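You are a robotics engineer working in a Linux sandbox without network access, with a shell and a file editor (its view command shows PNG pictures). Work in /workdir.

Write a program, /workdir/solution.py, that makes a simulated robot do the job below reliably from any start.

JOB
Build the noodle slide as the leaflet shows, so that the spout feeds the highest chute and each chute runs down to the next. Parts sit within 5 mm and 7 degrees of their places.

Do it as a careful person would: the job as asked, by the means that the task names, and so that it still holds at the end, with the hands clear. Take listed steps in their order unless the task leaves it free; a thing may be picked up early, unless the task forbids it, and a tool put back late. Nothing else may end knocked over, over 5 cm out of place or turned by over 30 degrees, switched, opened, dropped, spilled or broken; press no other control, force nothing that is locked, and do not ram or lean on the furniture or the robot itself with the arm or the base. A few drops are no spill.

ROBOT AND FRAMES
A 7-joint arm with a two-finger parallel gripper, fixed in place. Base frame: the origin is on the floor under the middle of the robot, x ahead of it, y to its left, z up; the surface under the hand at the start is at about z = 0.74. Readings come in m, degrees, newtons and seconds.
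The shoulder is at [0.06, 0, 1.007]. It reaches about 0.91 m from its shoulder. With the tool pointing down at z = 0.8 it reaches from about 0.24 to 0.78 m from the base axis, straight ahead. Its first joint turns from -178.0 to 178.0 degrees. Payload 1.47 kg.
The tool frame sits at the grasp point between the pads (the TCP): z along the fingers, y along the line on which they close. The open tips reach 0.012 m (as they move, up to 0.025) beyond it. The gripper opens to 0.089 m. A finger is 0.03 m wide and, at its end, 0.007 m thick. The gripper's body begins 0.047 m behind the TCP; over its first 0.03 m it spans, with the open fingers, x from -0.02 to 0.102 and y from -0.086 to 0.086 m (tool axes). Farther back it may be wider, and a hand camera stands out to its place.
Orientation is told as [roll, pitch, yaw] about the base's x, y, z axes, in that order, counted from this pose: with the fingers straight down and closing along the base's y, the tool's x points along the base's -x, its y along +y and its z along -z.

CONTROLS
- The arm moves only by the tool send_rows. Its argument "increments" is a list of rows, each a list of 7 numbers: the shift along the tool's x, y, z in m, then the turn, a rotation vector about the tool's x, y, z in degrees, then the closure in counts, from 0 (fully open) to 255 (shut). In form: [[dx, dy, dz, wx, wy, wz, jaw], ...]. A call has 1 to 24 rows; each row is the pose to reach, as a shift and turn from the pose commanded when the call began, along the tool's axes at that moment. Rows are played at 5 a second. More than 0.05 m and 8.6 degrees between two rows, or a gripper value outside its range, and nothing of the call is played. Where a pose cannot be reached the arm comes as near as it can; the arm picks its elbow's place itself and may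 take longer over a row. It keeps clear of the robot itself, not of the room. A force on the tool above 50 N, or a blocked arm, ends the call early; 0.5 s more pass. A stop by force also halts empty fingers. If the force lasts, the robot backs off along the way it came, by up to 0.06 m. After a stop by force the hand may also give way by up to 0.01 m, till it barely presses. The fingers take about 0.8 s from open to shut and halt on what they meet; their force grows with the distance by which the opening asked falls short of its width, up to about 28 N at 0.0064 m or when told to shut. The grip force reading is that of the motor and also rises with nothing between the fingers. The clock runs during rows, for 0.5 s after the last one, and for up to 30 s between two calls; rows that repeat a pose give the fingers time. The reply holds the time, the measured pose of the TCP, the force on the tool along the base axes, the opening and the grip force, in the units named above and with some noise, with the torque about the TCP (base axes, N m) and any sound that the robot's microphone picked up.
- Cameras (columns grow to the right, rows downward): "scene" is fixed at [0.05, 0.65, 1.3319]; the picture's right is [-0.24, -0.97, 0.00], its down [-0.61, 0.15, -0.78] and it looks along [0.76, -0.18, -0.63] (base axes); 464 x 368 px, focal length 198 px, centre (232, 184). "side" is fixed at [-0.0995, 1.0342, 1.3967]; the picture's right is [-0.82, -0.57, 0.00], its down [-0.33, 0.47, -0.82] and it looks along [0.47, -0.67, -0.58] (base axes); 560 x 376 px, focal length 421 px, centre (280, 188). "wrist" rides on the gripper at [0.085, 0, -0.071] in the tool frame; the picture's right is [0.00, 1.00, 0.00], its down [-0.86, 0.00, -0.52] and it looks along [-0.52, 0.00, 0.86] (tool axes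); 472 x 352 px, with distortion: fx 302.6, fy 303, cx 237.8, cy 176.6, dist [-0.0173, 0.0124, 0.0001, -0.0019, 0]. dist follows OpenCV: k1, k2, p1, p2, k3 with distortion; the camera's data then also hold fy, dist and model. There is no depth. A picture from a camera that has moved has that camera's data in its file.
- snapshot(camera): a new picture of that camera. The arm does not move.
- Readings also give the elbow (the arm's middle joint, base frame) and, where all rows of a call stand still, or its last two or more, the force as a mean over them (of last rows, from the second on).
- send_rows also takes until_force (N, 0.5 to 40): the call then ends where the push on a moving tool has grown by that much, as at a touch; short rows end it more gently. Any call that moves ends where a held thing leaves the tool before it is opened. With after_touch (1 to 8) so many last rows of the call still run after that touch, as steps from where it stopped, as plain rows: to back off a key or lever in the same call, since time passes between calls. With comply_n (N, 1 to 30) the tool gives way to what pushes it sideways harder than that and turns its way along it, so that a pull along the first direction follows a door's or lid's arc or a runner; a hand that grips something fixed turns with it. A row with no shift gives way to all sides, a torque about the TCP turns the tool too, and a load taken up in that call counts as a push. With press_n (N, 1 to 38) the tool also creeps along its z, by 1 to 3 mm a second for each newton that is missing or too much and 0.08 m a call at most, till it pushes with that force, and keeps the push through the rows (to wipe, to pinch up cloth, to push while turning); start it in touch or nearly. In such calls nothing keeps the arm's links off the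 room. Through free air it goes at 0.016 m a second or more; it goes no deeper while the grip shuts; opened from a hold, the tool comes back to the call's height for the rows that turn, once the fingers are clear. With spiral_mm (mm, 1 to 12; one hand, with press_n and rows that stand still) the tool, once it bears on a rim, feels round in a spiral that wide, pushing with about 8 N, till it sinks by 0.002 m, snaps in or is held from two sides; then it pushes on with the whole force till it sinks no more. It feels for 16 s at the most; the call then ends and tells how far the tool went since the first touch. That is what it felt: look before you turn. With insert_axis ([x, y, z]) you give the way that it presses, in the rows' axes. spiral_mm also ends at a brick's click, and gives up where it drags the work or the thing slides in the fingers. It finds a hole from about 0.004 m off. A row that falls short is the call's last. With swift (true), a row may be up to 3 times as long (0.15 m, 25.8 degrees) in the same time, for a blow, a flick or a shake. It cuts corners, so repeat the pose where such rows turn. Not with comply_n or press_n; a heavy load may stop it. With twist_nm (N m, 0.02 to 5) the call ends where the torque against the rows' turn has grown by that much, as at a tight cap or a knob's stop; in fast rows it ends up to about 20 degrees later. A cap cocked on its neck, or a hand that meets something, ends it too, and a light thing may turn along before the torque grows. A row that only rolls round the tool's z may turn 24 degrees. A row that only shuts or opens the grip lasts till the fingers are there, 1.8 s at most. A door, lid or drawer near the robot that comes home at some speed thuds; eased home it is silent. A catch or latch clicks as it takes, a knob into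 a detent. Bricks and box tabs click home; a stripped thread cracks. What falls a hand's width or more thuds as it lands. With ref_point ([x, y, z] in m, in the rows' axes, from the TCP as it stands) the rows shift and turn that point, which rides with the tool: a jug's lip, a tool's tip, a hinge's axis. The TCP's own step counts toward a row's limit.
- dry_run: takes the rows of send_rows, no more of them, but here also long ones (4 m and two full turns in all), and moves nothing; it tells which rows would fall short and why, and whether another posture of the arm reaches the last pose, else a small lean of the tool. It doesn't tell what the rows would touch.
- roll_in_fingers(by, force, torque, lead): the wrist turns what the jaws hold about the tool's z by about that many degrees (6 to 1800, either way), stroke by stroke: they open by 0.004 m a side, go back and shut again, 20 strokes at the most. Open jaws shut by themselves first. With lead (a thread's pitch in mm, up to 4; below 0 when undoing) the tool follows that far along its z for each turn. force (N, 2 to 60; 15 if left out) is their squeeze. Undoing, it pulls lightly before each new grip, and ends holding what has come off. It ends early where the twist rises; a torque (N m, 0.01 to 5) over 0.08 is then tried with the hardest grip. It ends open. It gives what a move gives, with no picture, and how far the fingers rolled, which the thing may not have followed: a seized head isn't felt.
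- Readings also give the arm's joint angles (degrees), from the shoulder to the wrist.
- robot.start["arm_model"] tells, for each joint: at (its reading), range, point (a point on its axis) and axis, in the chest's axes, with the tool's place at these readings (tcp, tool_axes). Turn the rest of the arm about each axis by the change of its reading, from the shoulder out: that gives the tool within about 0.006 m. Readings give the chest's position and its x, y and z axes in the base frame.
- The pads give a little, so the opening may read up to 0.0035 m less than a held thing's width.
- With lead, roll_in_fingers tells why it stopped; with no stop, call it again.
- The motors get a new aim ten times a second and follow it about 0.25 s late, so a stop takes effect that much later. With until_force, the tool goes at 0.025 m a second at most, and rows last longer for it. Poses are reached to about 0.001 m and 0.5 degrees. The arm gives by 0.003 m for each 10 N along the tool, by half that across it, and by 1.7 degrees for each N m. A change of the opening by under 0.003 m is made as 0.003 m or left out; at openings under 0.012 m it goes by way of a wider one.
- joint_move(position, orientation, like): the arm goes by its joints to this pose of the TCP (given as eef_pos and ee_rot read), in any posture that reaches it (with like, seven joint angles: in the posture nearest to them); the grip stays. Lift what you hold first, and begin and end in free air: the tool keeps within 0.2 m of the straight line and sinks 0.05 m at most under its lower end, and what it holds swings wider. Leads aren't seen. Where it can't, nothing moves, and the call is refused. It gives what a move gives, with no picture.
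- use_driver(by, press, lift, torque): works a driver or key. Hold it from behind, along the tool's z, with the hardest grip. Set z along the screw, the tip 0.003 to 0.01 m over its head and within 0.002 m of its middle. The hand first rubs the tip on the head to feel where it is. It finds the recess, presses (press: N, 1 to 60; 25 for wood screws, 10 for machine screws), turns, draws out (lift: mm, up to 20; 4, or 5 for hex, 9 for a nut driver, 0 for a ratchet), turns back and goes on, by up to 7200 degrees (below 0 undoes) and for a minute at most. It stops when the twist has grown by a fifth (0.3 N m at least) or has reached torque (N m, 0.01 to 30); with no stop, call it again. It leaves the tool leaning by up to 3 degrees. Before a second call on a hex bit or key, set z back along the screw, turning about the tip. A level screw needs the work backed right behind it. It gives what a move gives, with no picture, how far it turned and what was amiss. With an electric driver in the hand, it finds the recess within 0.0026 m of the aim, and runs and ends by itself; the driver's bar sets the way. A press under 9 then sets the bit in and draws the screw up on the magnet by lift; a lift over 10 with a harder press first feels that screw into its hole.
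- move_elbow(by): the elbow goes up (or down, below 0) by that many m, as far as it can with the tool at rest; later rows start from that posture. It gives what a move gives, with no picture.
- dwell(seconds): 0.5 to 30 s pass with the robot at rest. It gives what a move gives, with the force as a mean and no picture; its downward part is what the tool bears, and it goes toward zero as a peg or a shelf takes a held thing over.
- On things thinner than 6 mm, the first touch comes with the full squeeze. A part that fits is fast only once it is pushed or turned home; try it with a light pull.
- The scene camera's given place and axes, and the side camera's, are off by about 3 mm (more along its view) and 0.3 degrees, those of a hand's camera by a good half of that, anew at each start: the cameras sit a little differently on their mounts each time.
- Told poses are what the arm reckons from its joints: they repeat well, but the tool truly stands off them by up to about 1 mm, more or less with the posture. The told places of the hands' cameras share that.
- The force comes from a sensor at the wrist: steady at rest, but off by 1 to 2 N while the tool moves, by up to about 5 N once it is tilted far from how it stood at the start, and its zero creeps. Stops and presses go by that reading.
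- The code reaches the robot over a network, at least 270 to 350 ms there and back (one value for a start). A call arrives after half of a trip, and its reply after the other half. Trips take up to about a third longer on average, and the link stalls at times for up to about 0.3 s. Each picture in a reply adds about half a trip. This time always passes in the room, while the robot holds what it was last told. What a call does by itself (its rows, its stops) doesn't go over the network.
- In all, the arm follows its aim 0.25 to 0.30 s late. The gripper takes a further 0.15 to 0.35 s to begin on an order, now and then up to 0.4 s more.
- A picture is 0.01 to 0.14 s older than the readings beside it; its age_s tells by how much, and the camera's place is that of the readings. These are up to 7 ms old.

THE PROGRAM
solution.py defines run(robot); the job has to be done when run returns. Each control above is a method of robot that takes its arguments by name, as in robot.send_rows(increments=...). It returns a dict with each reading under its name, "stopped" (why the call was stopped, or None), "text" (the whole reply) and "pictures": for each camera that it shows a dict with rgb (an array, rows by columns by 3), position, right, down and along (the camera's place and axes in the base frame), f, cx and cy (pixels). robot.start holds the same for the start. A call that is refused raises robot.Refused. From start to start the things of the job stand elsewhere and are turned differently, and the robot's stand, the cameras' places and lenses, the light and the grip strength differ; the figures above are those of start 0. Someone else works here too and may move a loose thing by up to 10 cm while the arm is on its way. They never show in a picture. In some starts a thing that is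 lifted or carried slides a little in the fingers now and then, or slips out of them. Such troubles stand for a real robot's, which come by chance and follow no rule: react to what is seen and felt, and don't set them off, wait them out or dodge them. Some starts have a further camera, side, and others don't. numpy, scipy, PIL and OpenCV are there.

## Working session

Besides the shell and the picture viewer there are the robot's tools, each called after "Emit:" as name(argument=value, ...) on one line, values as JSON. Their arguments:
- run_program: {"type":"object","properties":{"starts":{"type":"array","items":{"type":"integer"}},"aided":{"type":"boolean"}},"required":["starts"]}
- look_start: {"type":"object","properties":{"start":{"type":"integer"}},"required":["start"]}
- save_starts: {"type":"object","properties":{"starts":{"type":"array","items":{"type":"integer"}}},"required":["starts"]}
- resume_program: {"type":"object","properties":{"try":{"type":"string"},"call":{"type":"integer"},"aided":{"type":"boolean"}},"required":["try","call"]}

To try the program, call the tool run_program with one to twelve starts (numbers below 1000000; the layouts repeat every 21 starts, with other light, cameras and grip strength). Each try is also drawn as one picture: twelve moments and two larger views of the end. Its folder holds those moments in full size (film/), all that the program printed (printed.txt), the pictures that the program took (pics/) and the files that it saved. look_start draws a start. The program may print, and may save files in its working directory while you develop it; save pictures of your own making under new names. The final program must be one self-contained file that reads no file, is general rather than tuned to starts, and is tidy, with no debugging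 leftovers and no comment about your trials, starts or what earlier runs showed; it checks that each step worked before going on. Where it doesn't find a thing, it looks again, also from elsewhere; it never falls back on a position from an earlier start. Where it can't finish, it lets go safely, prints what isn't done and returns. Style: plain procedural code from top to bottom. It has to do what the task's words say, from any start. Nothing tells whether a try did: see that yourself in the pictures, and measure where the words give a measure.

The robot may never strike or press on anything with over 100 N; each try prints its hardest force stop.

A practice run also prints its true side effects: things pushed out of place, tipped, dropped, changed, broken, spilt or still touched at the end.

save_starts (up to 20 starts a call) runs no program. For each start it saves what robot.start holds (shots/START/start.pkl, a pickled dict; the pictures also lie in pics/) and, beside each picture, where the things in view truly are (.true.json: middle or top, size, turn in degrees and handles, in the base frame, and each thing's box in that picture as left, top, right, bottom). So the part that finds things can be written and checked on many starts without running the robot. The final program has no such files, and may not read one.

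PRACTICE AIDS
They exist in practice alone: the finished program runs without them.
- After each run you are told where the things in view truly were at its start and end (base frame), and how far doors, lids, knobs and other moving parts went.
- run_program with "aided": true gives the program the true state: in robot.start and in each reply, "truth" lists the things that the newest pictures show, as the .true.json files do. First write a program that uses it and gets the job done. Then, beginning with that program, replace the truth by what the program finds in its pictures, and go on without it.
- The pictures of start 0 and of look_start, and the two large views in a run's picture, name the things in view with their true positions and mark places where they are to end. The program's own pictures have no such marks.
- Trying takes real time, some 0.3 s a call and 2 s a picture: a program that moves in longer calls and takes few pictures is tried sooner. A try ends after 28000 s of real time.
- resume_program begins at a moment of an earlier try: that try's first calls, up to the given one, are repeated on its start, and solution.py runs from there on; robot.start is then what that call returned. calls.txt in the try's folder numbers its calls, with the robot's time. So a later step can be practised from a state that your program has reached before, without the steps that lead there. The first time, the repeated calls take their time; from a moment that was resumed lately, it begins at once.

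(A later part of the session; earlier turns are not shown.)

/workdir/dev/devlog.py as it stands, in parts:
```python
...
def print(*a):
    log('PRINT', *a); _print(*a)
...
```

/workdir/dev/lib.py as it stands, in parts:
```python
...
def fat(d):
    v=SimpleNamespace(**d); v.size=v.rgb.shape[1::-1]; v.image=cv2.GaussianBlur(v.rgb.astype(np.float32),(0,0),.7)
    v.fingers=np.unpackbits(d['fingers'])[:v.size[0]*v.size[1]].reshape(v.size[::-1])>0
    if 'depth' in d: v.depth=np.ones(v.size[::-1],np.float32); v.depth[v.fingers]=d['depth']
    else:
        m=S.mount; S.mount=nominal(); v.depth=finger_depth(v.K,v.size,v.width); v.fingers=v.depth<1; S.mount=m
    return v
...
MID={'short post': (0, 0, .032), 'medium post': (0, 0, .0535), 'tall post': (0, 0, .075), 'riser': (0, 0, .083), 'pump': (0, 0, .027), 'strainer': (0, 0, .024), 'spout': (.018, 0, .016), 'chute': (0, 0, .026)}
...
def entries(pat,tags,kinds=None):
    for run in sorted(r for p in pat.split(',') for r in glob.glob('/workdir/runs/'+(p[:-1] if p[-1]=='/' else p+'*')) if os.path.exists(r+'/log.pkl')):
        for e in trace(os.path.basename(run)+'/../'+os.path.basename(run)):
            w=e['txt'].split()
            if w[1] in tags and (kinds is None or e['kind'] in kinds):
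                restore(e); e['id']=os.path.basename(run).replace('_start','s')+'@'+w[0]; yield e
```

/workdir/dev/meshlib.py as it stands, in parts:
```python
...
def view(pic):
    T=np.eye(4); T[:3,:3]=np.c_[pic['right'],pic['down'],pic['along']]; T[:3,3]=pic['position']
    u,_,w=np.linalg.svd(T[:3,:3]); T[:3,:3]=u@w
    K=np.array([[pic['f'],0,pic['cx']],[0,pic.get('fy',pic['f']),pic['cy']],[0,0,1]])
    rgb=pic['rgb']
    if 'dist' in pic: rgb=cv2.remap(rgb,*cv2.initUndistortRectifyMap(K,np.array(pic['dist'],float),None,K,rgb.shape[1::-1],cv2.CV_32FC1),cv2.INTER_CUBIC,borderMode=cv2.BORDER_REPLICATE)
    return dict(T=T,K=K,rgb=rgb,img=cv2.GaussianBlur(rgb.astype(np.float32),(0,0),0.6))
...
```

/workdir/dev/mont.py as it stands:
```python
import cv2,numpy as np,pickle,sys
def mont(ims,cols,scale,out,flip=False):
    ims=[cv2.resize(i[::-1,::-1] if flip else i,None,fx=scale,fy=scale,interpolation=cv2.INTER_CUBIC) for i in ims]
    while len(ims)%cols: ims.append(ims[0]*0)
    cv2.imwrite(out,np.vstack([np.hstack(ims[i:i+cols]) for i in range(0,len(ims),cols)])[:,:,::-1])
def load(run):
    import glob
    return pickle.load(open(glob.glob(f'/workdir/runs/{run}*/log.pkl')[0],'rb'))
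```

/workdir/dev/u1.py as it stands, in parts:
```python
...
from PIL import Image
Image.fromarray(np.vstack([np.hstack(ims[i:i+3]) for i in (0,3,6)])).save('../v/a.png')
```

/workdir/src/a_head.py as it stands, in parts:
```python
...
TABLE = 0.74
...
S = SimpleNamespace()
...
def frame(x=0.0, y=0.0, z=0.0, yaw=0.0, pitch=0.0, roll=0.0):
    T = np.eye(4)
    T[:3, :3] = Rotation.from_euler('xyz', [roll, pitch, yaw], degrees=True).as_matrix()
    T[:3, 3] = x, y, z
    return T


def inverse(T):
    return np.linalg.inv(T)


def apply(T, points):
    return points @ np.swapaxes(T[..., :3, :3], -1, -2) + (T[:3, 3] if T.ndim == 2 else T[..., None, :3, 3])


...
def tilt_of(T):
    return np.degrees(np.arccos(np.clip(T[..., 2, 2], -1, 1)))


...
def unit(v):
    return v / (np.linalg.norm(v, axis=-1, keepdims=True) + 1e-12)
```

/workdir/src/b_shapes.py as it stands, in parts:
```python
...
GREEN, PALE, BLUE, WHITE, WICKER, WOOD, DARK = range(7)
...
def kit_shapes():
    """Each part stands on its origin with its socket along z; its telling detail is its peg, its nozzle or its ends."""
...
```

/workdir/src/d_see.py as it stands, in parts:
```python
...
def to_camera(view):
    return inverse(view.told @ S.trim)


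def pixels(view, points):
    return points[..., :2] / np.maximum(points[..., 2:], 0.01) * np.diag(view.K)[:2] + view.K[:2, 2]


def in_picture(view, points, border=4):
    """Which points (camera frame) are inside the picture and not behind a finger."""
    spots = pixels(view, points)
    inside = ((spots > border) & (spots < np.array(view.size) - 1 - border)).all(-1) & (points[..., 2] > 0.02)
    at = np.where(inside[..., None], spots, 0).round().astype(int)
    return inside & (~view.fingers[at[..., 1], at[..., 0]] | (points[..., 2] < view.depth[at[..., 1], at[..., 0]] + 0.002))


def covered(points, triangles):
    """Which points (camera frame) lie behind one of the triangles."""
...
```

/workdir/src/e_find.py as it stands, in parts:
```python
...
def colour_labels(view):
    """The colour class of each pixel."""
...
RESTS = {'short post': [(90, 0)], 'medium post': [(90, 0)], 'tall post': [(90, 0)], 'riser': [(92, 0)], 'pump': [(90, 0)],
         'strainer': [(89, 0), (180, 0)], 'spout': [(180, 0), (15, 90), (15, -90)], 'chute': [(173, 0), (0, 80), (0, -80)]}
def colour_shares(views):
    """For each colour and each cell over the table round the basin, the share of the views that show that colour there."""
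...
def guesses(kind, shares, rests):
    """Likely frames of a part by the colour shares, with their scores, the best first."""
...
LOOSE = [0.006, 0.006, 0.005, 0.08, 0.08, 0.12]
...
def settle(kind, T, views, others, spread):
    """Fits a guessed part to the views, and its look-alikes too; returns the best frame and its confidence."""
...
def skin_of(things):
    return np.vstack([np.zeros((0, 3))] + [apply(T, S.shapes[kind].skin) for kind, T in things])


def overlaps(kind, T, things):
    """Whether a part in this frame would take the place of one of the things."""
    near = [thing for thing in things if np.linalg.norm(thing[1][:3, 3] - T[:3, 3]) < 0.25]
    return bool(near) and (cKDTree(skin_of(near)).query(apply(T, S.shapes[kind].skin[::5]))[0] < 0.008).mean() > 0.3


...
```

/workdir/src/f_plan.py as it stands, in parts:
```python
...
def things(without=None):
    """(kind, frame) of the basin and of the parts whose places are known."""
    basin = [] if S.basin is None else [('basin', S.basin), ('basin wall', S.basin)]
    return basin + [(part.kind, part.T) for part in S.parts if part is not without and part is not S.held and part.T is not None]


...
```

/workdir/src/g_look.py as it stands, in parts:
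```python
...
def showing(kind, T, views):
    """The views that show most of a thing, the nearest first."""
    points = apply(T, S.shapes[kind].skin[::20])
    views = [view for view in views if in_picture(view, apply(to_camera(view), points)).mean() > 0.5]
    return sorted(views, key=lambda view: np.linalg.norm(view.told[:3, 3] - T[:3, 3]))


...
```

View /workdir/v/a.png

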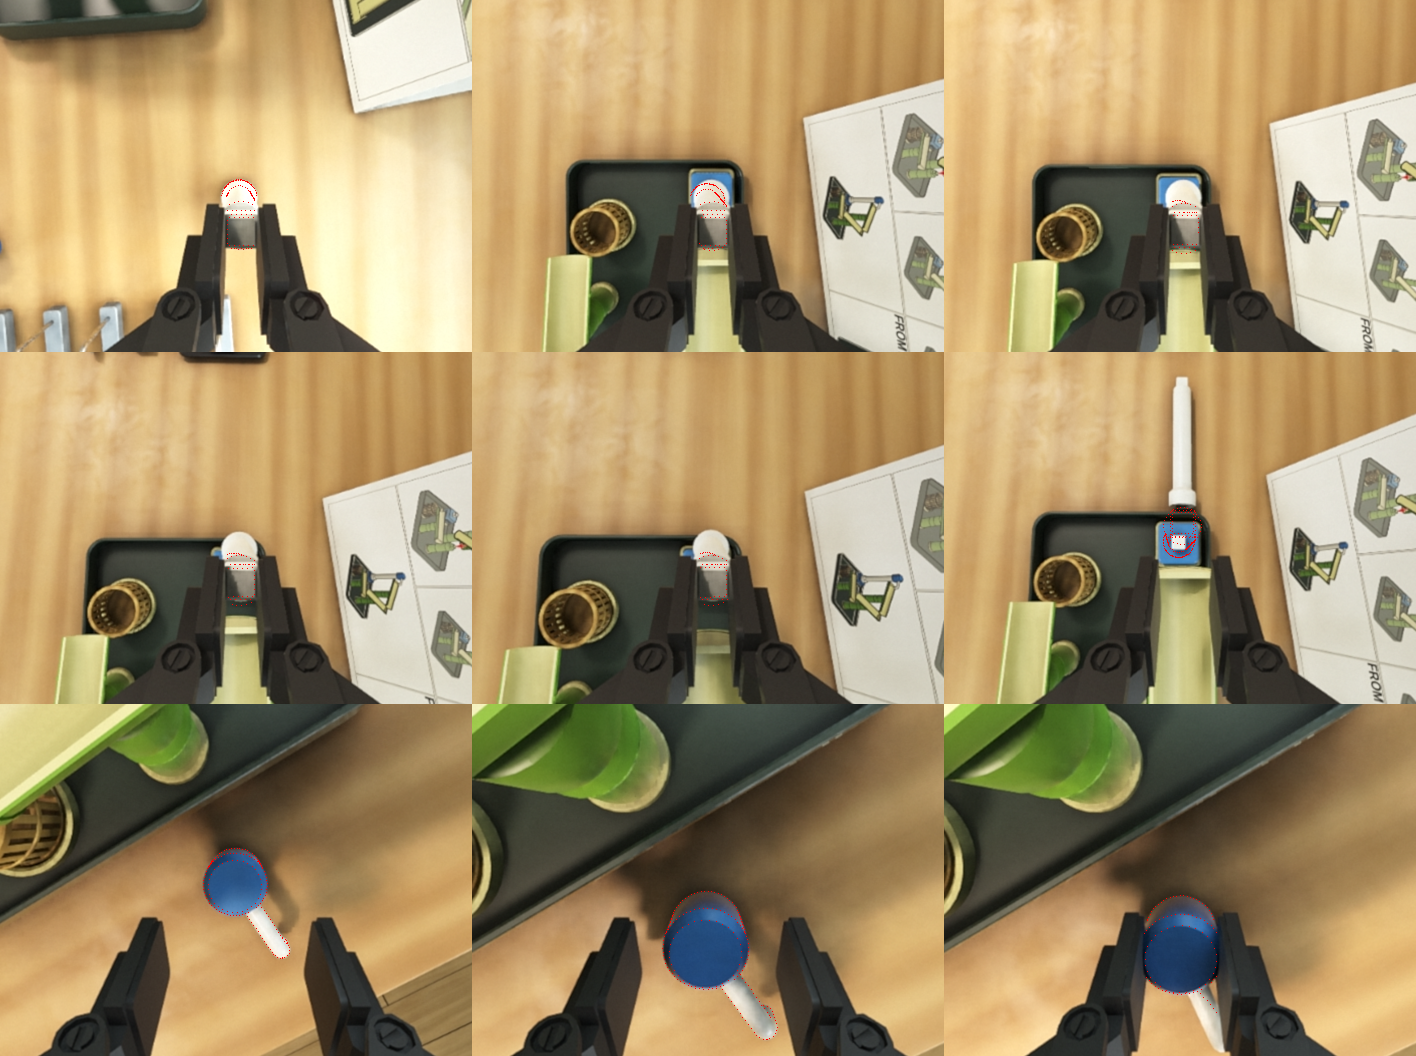

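```bash
cd /workdir/dev
cat > u2.py <<'E'
from lib import *
from PIL import Image
ims=[];rows=[]
for e in entries('021_',('drop',)):
    t=e['more']['target']; c=np.array(t['centre']); b=apply(inverse(S.basin),c)
    rows.append((e['kind'],e['id'],t['tilt'],t['yaw'],round((c[2]-TABLE)*1e3),(b[:2]*1e3).round(),len(e['views'])))
    if t['tilt']>3 or c[2]<0.7:
        v=fat(e['views'][-1]); p=pixels(v,apply(to_camera(v),c)).astype(int)
        im=np.pad(v.rgb,((120,120),(120,120),(0,0)))[np.clip(p[1],0,350):,np.clip(p[0],0,470):][:240,:240].copy()
        cv2.putText(im,'%s %s %d'%(e['id'][4:],e['kind'][:5],t['tilt']),(2,12),0,.42,(255,0,0),1); ims.append((e['kind'],im))
for r in sorted(rows,key=lambda r:(r[0],r[2])): print(*r)
ims=[i for k,i in sorted(ims,key=lambda a:a[0])]
mont(ims,7,.9,'../v/a.png')
E
python u2.py
```

```text
chute 021s23@213 0 164.0 26 [-263.   76.] 8
chute 021s23@764 0 164.0 26 [-263.   76.] 8
chute 021s26@361 0 172.0 33 [-54.  -6.] 8
chute 021s29@847 0 162.0 26 [-251.  -77.] 8
chute 021s35@438 0 173.0 26 [-180.  -45.] 8
chute 021s29@925 2 -16.0 41 [-159. -110.] 8
chute 021s26@437 6 -163.0 34 [-64.   2.] 8
chute 021s27@581 22 83.0 36 [-99. -49.] 8
chute 021s35@902 38 102.0 40 [-161.   16.] 8
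chute 021s27@290 53 124.0 28 [-186.  -54.] 8
chute 021s27@507 53 124.0 28 [-186.  -54.] 8
chute 021s34@278 66 -96.0 32 [-70. -77.] 8
chute 021s34@744 66 -96.0 32 [-66. -76.] 8
chute 021s23@686 74 21.0 29 [-51. -29.] 8
chute 021s26@953 85 -54.0 18 [ -71. -180.] 8
chute 021s29@459 85 75.0 18 [-113. -129.] 8
chute 021s35@355 85 57.0 18 [-92. 141.] 8
chute 021s34@514 168 -59.0 39 [-164.  -29.] 8
medium post 021s34@592 0 -138.0 60 [115. -32.] 8
medium post 021s27@449 86 -16.0 36 [-94.  45.] 8
medium post 021s29@378 89 -79.0 46 [  38. -120.] 8
medium post 021s23@534 90 35.0 16 [203. 113.] 8
medium post 021s26@805 90 -21.0 16 [232.  15.] 8
medium post 021s35@745 90 125.0 23 [89. 48.] 8
pump 021s23@384 0 0.0 34 [21. -1.] 8
pump 021s27@684 0 -13.0 27 [ -45. -133.] 8
pump 021s35@516 0 -19.0 27 [167.  91.] 8
pump 021s34@821 2 51.0 58 [ 146. -108.] 8
pump 021s26@736 89 107.0 32 [ 65. -47.] 8
pump 021s29@701 90 13.0 22 [  91. -149.] 8
riser 021s26@881 79 -34.0 38 [119.  49.] 8
riser 021s29@784 89 -135.0 25 [-18.  -9.] 8
riser 021s23@608 92 85.0 14 [329. 112.] 8
riser 021s27@759 92 48.0 13 [246.  -5.] 8
riser 021s34@666 92 167.0 14 [244.  21.] 8
riser 021s35@666 92 151.0 13 [213.  19.] 8
short post 021s27@907 0 -177.0 32 [224.  10.] 8
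short post 021s23@916 91 -148.0 16 [ 157. -121.] 8
short post 021s26@651 91 62.0 16 [ 235. -144.] 8
short post 021s29@218 91 -154.0 16 [  43. -137.] 8
short post 021s34@434 91 107.0 16 [161. -87.] 8
short post 021s35@591 91 -151.0 23 [ 95. -25.] 8
spout 021s23@842 0 15.0 16 [  61. -233.] 8
spout 021s26@280 0 -43.0 23 [-100.  -61.] 8
spout 021s29@618 0 -133.0 16 [ 106. -225.] 8
spout 021s35@201 0 16.0 23 [-14.  -7.] 8
spout 021s27@833 95 -6.0 12 [173. -29.] 8
spout 021s34@352 180 68.0 23 [ 54. -31.] 8
strainer 021s26@571 0 51.0 31 [ 99. -68.] 8
strainer 021s29@299 0 15.0 31 [ 76. -72.] 8
strainer 021s34@887 0 6.0 24 [-106. -195.] 8
strainer 021s35@820 0 7.0 31 [-61. -61.] 8
strainer 021s23@459 90 -177.0 26 [-111. -179.] 8
strainer 021s27@211 90 -39.0 33 [ 97. -60.] 8
tall post 021s26@207 0 158.0 82 [3. 6.] 8
tall post 021s29@542 76 100.0 41 [  5. -82.] 8
tall post 021s23@298 90 58.0 16 [261.  34.] 8
tall post 021s27@368 90 -20.0 23 [ 16. -27.] 8
tall post 021s34@200 90 -143.0 16 [236. 102.] 8
tall post 021s35@274 90 68.0 23 [23. -3.] 8
```

View /workdir/v/a.png

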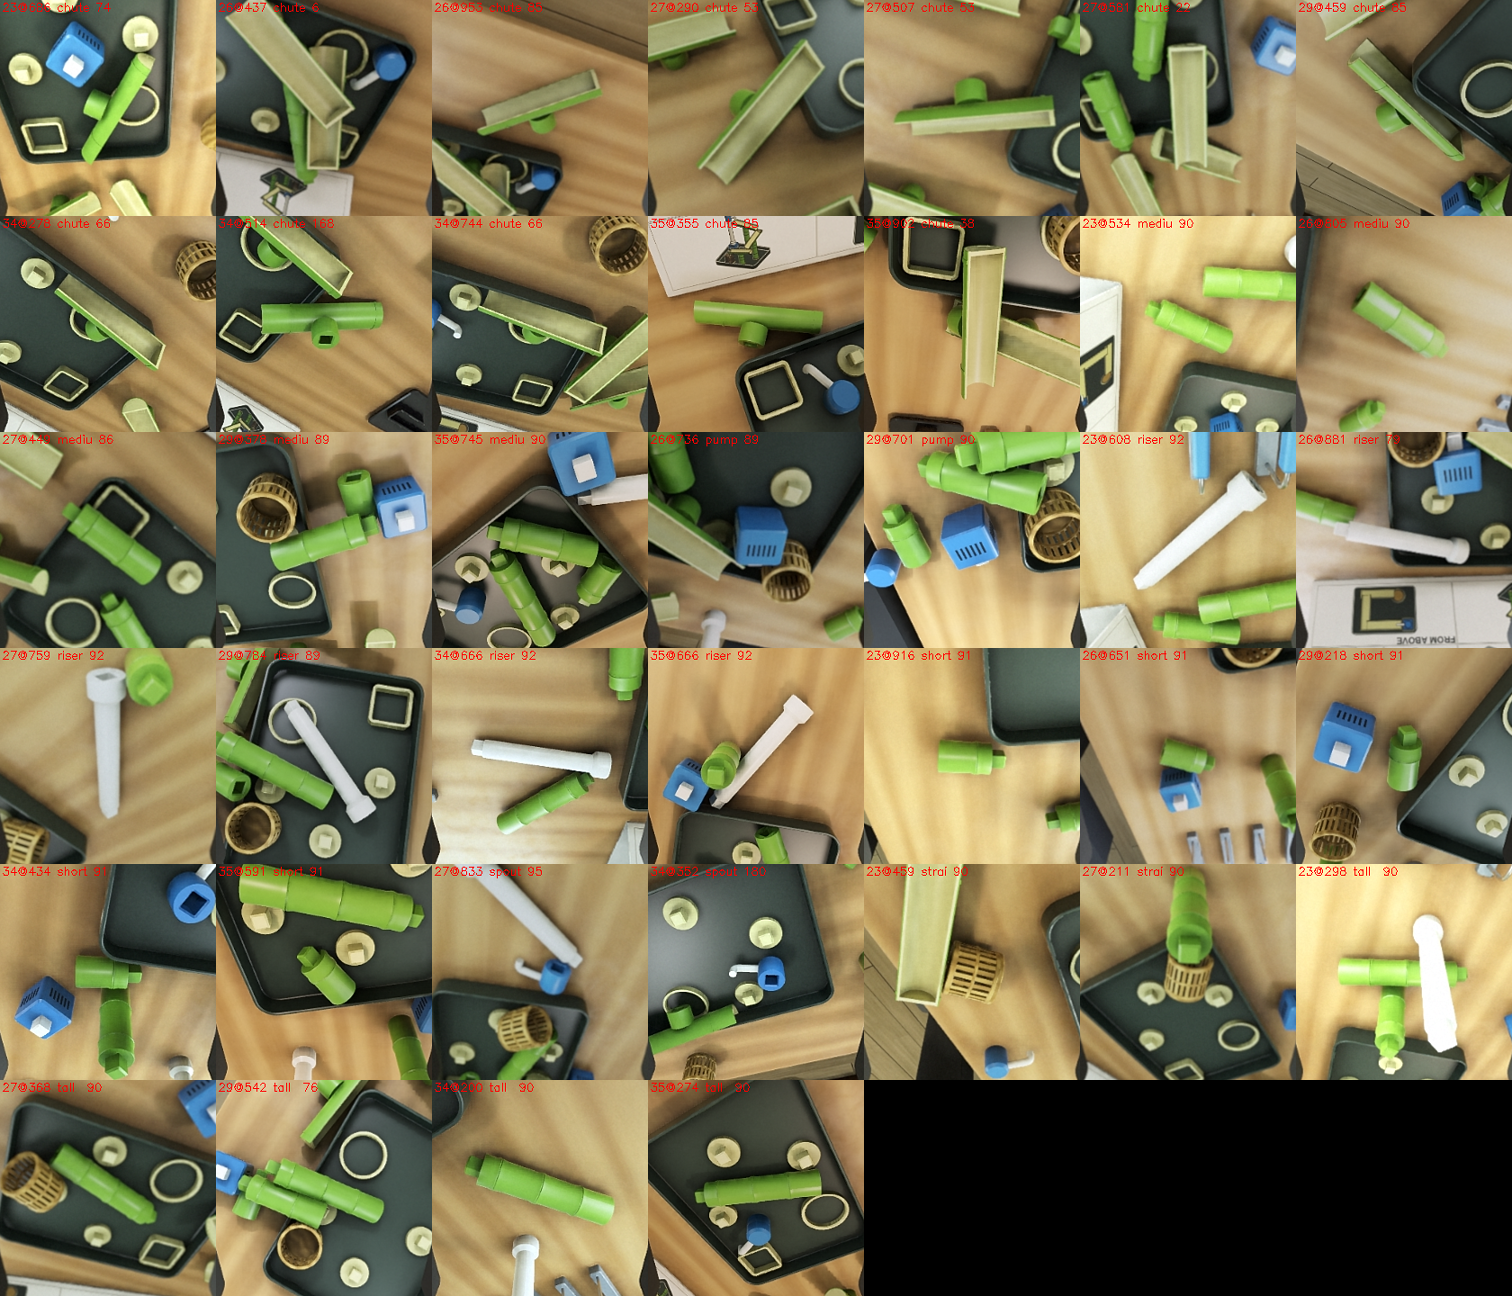

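```bash
cd /workdir/dev; cat > u3.py <<'E'
from lib import *
from scipy.spatial import ConvexHull, Delaunay
S.shapes=kit_shapes()
for kind in ('chute','spout','pump','riser','short post','strainer'):
    m=S.shapes[kind]; t=m.triangles; vol=np.linalg.det(t)/6; com=(t.sum(1)/4*vol[:,None]).sum(0)/vol.sum()
    P=t.reshape(-1,3); H=ConvexHull(P); out=[]
    eq=np.unique(H.equations.round(4),axis=0)
    for n in eq:
        on=P[abs(P@n[:3]+n[3])<3e-4]; u=unit(np.cross(n[:3],[.3,.5,.8])); w=np.cross(n[:3],u)
        try: h=ConvexHull(np.c_[on@u,on@w])
        except Exception: continue
        margin=-(h.equations@[com@u,com@w,1]).max()
        if margin>0.0005:
            up=-n[:3]; pitch=np.degrees(np.arcsin(-up[0])); roll=np.degrees(np.arctan2(up[1],up[2]))
            out.append((round(pitch),round(roll),round(np.degrees(np.arccos(up[2]))),round(margin*1e3,1),round(-(com@n[:3]+n[3])*1e3,1)))
    print(kind,(com*1e3).round(1),[o for o in sorted(set(out)) if o[1]>=0 and (kind in('chute','spout') or abs(o[0])<10)][:24])
E
python u3.py | sed 's/np.float64//g'
```

```text
chute [-3.4 -0.  23.4] [(-83, 180, 97, (1.0), (73.4)), (-27, 15, 30, (1.1), (26.6)), (-27, 16, 31, (1.5), (26.6)), (-26, 23, 34, (2.9), (26.7)), (-25, 29, 38, (1.4), (26.7)), (-1, 84, 84, (17.9), (18.0)), (0, 0, 0, (12.3), (23.4)), (83, 0, 83, (1.0), (76.4))]
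spout [ 3.1  0.  16.3] [(-84, 90, 90, (1.3), (19.0)), (-73, 90, 90, (0.7), (18.9)), (-53, 173, 127, (1.1), (22.3)), (-50, 159, 127, (0.5), (22.2)), (0, 0, 0, (12.8), (16.3)), (0, 180, 180, (9.8), (15.7)), (15, 90, 90, (4.0), (15.2))]
pump [-0.  -0.  20.7] [(0, 0, 0, (22.0), (20.7)), (0, 90, 90, (17.0), (22.0)), (0, 135, 135, (3.5), (27.6)), (0, 136, 136, (3.8), (27.6)), (0, 180, 180, (5.7), (33.0))]
riser [-0.  -0.  72.7] [(-6, 92, 92, (1.4), (14.0)), (0, 0, 0, (16.0), (72.7)), (0, 180, 180, (5.7), (93.3)), (6, 92, 92, (1.4), (14.0))]
short post [ 0.   0.  27.2] [(-6, 88, 88, (1.6), (16.0)), (0, 0, 0, (15.3), (27.2)), (6, 88, 88, (1.6), (16.0))]
strainer [-0.   0.  18.9] [(-6, 90, 90, (2.6), (25.9)), (0, 0, 0, (24.7), (18.9)), (0, 180, 180, (25.7), (29.1)), (6, 90, 90, (2.6), (25.9))]
```

```bash
cd /workdir/dev; cat ed.py; cat > sw.py <<'E'
def sight_table(kind):
    """Points on a part's skin, directions round it, and how much area each point shows toward each direction."""
    model, k = S.shapes[kind], np.arange(120) + 0.5
    pick = np.arange(0, len(model.skin), len(model.skin) // 260)
    ways = np.c_[np.sqrt(1 - (k / 60 - 1) ** 2)[:, None] * np.c_[np.cos(2.4 * k), np.sin(2.4 * k)], k / 60 - 1]
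    shown = [np.maximum(0, model.outward[pick] @ way) * ~covered(model.skin[pick] - way, model.triangles - way) for way in ways]
    return model.skin[pick], model.paint[pick], ways, np.array(shown, np.float32) * len(model.skin) / len(pick)


def news(view, known):
    """For each colour, where the view shows it anew (1) or shows another (-1); and how far off the known things are."""
    points = apply(to_camera(view), skin_of(known))
    paint = np.concatenate([S.shapes[kind].paint for kind, _ in known])
    inside = in_picture(view, points, 0)
    i, j = pixels(view, points[inside]).round().astype(int).T
    nearest = np.full(view.size[::-1], 8000 + WOOD)
    np.minimum.at(nearest, (j, i), (points[inside, 2] * 1000).astype(int) * 8 + paint[inside])
    nearest, labels = ndimage.minimum_filter(nearest, 7), colour_labels(view)
    old = (labels == nearest % 8) | (np.isin(labels, (GREEN, PALE)) & (nearest % 8 == GREEN))
    marks = np.array([np.where(labels == colour, 1.0 * ~old, -1.0 + np.isin(labels, near)) for colour, near in enumerate(KINDRED)], np.float32)
    marks = np.array([cv2.GaussianBlur(mark * ~view.fingers, (0, 0), 1.5) for mark in marks])
    return SimpleNamespace(view=view, marks=marks, depth=np.where(old, nearest // 8 / 1000 + 0.006, 9))


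KINDRED = [(PALE,), (GREEN, WHITE), (), (PALE,), ()]


def cover(kind, frames, sights):
    """For each frame, by how much of its own size the part would explain new colours in the views."""
    skin, paint, ways, shown = S.sights[kind]
    total = 0
    for sight in sights:
        M = (to_camera(sight.view) @ frames).astype(np.float32)
        points = apply(M, skin.astype(np.float32))
        area = shown[(-(M[:, None, :3, 3] @ M[:, :3, :3])[:, 0] @ ways.T).argmax(1)]
        i, j = np.moveaxis(np.clip(pixels(sight.view, points) + 0.5, 0, np.array(sight.view.size) - 1).astype(int), -1, 0)
        total += (area * sight.marks[paint, j, i] * (points[..., 2] < sight.depth[j, i])).sum(1)
    return total / len(sights) / shown.sum(1).mean()


def tumble(kind, T, sights):
    """The frame near T, turned any way, in which the part best explains new colours in the views; and how well."""
    rng, skin = np.random.default_rng(0), S.sights[kind][0]
    middle = frame(*skin.mean(0))
    turn = 0.012 / np.sqrt(skin.var(0).sum() - skin.var(0))
    swarm = T[None]
    for size in (1, 1, 0.6, 0.4, 0.3, 0.2, 0.13, 0.08):
        steps = np.tile(np.eye(4), (300, 1, 1))
        steps[:, :3, 3] = size * rng.normal(0, 0.008, (300, 3))
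        steps[:, :3, :3] = Rotation.from_rotvec(size * rng.normal(0, turn * 0.6, (300, 3))).as_matrix()
        swarm = np.vstack([swarm, swarm[rng.integers(len(swarm), size=300)] @ middle @ steps @ inverse(middle)])
        swarm[:, 2, 3] += np.maximum(0, TABLE - apply(swarm, skin)[..., 2].min(1))
        scores = cover(kind, swarm, sights)
        swarm = swarm[np.argsort(-scores)[:12]]
    return swarm[0], scores.max()
E
cat > u4.py <<'E'
from lib import *
exec(open('sw.py').read())
RESTS.update({'spout':[(180,0),(15,92),(15,-92)],'chute':[(173,0),(0,85),(0,-85),(28,0)]})
S.shapes=kit_shapes(); t0=time.time(); S.sights={k:sight_table(k) for k in RESTS}; print('tables',time.time()-t0)
S.mirages=[]
ims=[]
for run in sys.argv[1:]:
  dropped=[]
  for e in entries('021_start%s/'%run,('drop',)):
    t=e['more']['target']; c=np.array(t['centre']); kind=e['kind']; views=[fat(v) for v in e['views']]
    if any(k==kind and np.linalg.norm(apply(T,np.array(MID[k]))-c)<.008 for k,T in dropped): continue
    known=things()+dropped; t0=time.time()
    far=views[:5]
    shares=colour_shares(far); sights=[news(v,known) for v in far]
    gs=list(islice((g for g in guesses(kind,shares,[(0,0)]+RESTS[kind]) if not overlaps(kind,g[1],known[2:])),10))
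    t1=time.time()
    res=sorted([tumble(kind,T,[s for s in sights if any(s.view is v for v in showing(kind,T,far))] or sights)[::-1]+(n,) for n,(_,T) in enumerate(gs)],key=lambda r:-r[0])
    t2=time.time()
    def er(T): return '%s t%+d'%(((apply(T,np.array(MID[kind]))-c)*1e3).round().astype(int).tolist(),tilt_of(T)-t['tilt'])
    out=[]
    for sc,T,n in res[:3]:
        T2,ed=settle(kind,T,far,known,LOOSE); out.append((ed+.5*sc,T2,sc,ed,n,T))
    _,T2,sc,ed,n,T=max(out,key=lambda o:o[0])
    T3,ed3=settle(kind,T2,views,known,LOOSE)
    print(e['id'][4:],kind,t['tilt'],'n%d'%n,'%.2f'%sc,er(T),'|%.2f'%ed,er(T2),'|%.2f'%ed3,er(T3),'%.0f %.0f'%(t1-t0,t2-t1),flush=True)
    if np.linalg.norm(apply(T3,np.array(MID[kind]))-c)<.02: dropped.append((kind,T3))
E
export OMP_NUM_THREADS=1; (python u4.py 23 26 27 > /tmp/a.txt 2>&1 &  python u4.py 29 34 35 > /tmp/b.txt 2>&1; wait); cat /tmp/a.txt /tmp/b.txt | sed 's/, /,/g'
```

```text
def sub(f,a,b):
    f='/workdir/src/'+f; s=open(f).read(); assert s.count(a)==1,(f,a,s.count(a)); open(f,'w').write(s.replace(a,b))
def between(f,a,b,new):
    f='/workdir/src/'+f; s=open(f).read(); i=s.index(a); j=s.index(b,i) if b else len(s); open(f,'w').write(s[:i]+new+s[j:])
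tables 0.434643030166626
23@213 chute 0 n2 0.85 [0,1,0] t+4 |0.71 [0,1,0] t+3 |0.71 [-1,1,-1] t+0 2 1
23@298 tall post 90 n1 0.88 [2,0,-1] t+0 |0.64 [0,0,1] t+0 |0.65 [1,0,0] t+0 1 1
23@384 pump 0 n0 0.89 [0,0,-1] t+1 |0.66 [0,0,1] t+0 |0.67 [0,0,1] t+0 1 1
23@459 strainer 90 n4 0.57 [405,182,6] t+25 |0.29 [403,189,9] t+22 |0.24 [401,191,9] t+22 1 1
23@534 medium post 90 n1 0.97 [-2,3,0] t+1 |0.60 [0,-1,0] t+0 |0.62 [0,-1,0] t+0 1 1
23@608 riser 92 n3 1.30 [-34,-251,16] t-10 |0.32 [-51,-244,2] t-6 |0.31 [-53,-246,-2] t-4 1 1
23@686 chute 74 n3 0.88 [7,1,-1] t+1 |0.72 [1,0,1] t+0 |0.72 [1,0,1] t+0 2 1
23@842 spout 0 n2 0.66 [-1,0,1] t+5 |0.74 [0,-1,0] t+0 |0.74 [1,-1,0] t+0 2 2
23@916 short post 91 n9 1.09 [260,280,1] t+5 |0.44 [270,286,-4] t+0 |0.44 [270,286,-5] t+0 1 1
26@207 tall post 0 n0 0.70 [-1,-2,-1] t+0 |0.56 [0,-1,0] t+0 |0.58 [0,-1,1] t+0 1 1
26@280 spout 0 n0 0.86 [-2,1,1] t+14 |0.70 [0,-1,0] t+0 |0.66 [0,-1,1] t+0 2 2
26@361 chute 0 n0 0.75 [0,-1,-4] t+2 |0.68 [-1,-1,0] t+0 |0.65 [-1,-1,0] t+0 2 1
26@437 chute 6 n6 0.43 [-47,-47,6] t+13 |0.68 [-51,-52,6] t+2 |0.69 [-51,-52,6] t+2 2 1
26@571 strainer 0 n3 1.00 [-2,-3,1] t+13 |0.58 [1,-1,-1] t+1 |0.56 [0,0,0] t+0 2 1
26@651 short post 91 n0 0.95 [0,-1,0] t+0 |0.58 [1,0,1] t+0 |0.56 [0,-1,1] t+0 1 2
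26@736 pump 89 n0 0.84 [8,-1,-5] t+82 |0.63 [5,2,-7] t+82 |0.57 [5,2,-7] t+81 2 1
26@805 medium post 90 n2 0.86 [56,290,23] t-6 |0.45 [55,291,25] t-9 |0.48 [54,291,25] t-9 2 2
26@881 riser 79 n0 1.12 [0,0,1] t+0 |0.67 [0,-1,1] t+0 |0.67 [0,-1,1] t+0 2 1
26@953 chute 85 n0 0.76 [2,-2,1] t-1 |0.64 [1,-2,1] t+0 |0.64 [1,-2,1] t+0 2 2
27@211 strainer 90 n5 0.57 [-86,491,11] t+9 |0.50 [-82,498,20] t+4 |0.50 [-81,498,21] t+2 2 1
27@290 chute 53 n8 0.77 [4,-5,1] t+4 |0.63 [0,0,0] t-2 |0.61 [-1,1,0] t-1 2 1
27@368 tall post 90 n0 1.17 [1,2,-1] t+3 |0.61 [1,0,0] t+0 |0.61 [0,0,0] t+0 1 1
27@449 medium post 86 n1 1.21 [2,0,-6] t-3 |0.57 [0,-1,1] t+0 |0.60 [0,-1,0] t+1 2 2
27@581 chute 22 n1 0.82 [102,156,-9] t-10 |0.61 [103,153,-10] t-17 |0.62 [103,153,-10] t-19 3 2
27@684 pump 0 n0 0.74 [3,-1,0] t+1 |0.60 [1,-1,1] t+0 |0.60 [1,-1,1] t+0 2 1
27@759 riser 92 n0 1.11 [-1,0,1] t+0 |0.76 [1,-1,0] t+0 |0.69 [0,0,1] t+0 2 1
27@833 spout 95 n6 0.65 [-1,-1,2] t+4 |0.66 [0,-1,1] t+2 |0.68 [0,-1,0] t-1 2 3
27@907 short post 0 n0 0.65 [1,-1,1] t+3 |0.55 [0,-2,-1] t+0 |0.54 [0,-1,0] t+0 2 2
tables 0.43527913093566895
29@218 short post 91 n0 0.94 [0,0,0] t+0 |0.61 [-1,0,0] t+0 |0.64 [-1,0,0] t+0 1 1
29@299 strainer 0 n8 1.26 [77,575,43] t+79 |0.00 [77,575,43] t+79 |0.00 [77,575,43] t+79 2 1
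29@378 medium post 89 n5 0.58 [11,2,-2] t-23 |0.39 [9,-1,-7] t-17 |0.33 [12,2,-3] t-10 1 1
29@459 chute 85 n1 0.67 [2,0,5] t+19 |0.70 [1,0,0] t+1 |0.66 [1,0,0] t+0 2 1
29@542 tall post 76 n1 0.80 [1,0,-2] t+0 |0.68 [0,0,0] t+0 |0.68 [0,0,0] t+0 1 1
29@618 spout 0 n2 0.53 [1,3,2] t+7 |0.73 [0,0,0] t+0 |0.75 [0,-1,1] t+0 2 2
29@701 pump 90 n0 0.53 [-2,2,5] t-1 |0.67 [-1,0,0] t+0 |0.66 [0,0,0] t+0 1 1
29@784 riser 89 n8 1.23 [419,-152,18] t-19 |0.44 [397,-159,12] t-15 |0.35 [382,-159,12] t-11 1 1
29@847 chute 0 n9 0.78 [-1,0,0] t+3 |0.72 [0,0,-1] t+2 |0.71 [0,0,0] t+0 2 1
29@925 chute 2 n1 0.70 [-4,-1,-1] t+12 |0.74 [2,-1,0] t-1 |0.79 [2,-1,0] t+0 2 1
34@200 tall post 90 n0 0.89 [0,-1,0] t+0 |0.66 [0,0,0] t+0 |0.66 [0,0,0] t+0 1 1
34@278 chute 66 n5 0.83 [2,-2,1] t+2 |0.75 [0,-1,0] t+1 |0.78 [0,-1,0] t+0 2 1
34@352 spout 180 n1 0.90 [-1,0,0] t-13 |0.83 [0,0,0] t+0 |0.83 [0,0,0] t+0 2 2
34@434 short post 91 n1 0.69 [0,0,1] t-3 |0.67 [0,0,0] t+0 |0.65 [0,0,0] t+0 1 2
34@514 chute 168 n7 1.06 [-2,2,1] t-13 |0.77 [1,-1,0] t+0 |0.75 [0,-1,0] t+0 2 2
34@592 medium post 0 n0 0.77 [-1,-2,-5] t+1 |0.68 [0,0,0] t+0 |0.68 [0,0,1] t+0 2 2
34@666 riser 92 n5 1.21 [204,151,35] t+29 |0.30 [204,148,30] t+32 |0.31 [210,148,38] t+36 2 1
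34@821 pump 2 n2 0.61 [-1,-3,-23] t+159 |0.77 [0,-1,-16] t+176 |0.77 [0,-1,-16] t+176 2 1
34@887 strainer 0 n4 1.06 [0,-1,1] t+178 |0.58 [-1,3,-3] t+174 |0.59 [0,0,1] t+179 2 1
35@201 spout 0 n3 0.81 [0,0,-2] t+5 |0.77 [0,0,0] t+0 |0.76 [0,0,0] t+0 2 2
35@274 tall post 90 n0 1.15 [-1,-1,-3] t+2 |0.69 [0,0,0] t+0 |0.69 [0,0,0] t+0 2 1
35@355 chute 85 n1 0.88 [0,0,6] t+11 |0.74 [2,1,0] t+0 |0.74 [1,1,0] t+0 3 1
35@438 chute 0 n2 0.84 [-1,0,0] t+2 |0.72 [-1,0,0] t+1 |0.74 [-1,0,0] t+0 3 1
35@516 pump 0 n0 0.68 [-1,1,1] t+3 |0.68 [0,0,1] t+0 |0.70 [1,0,1] t+0 2 2
35@591 short post 91 n0 1.06 [0,-1,-2] t+2 |0.66 [0,0,0] t+0 |0.69 [0,0,0] t+0 2 2
35@666 riser 92 n4 1.19 [225,216,33] t+27 |0.26 [228,230,26] t+31 |0.28 [231,234,21] t+37 2 1
35@745 medium post 90 n1 1.14 [4,2,-5] t+1 |0.71 [0,0,0] t+0 |0.71 [0,0,0] t+0 2 2
35@820 strainer 0 n2 1.01 [-2,-1,1] t+4 |0.70 [1,0,0] t+1 |0.71 [0,0,0] t+0 2 1
35@902 chute 38 n4 0.68 [0,0,-3] t+1 |0.77 [-1,0,0] t+0 |0.76 [-1,0,0] t+0 3 2
```

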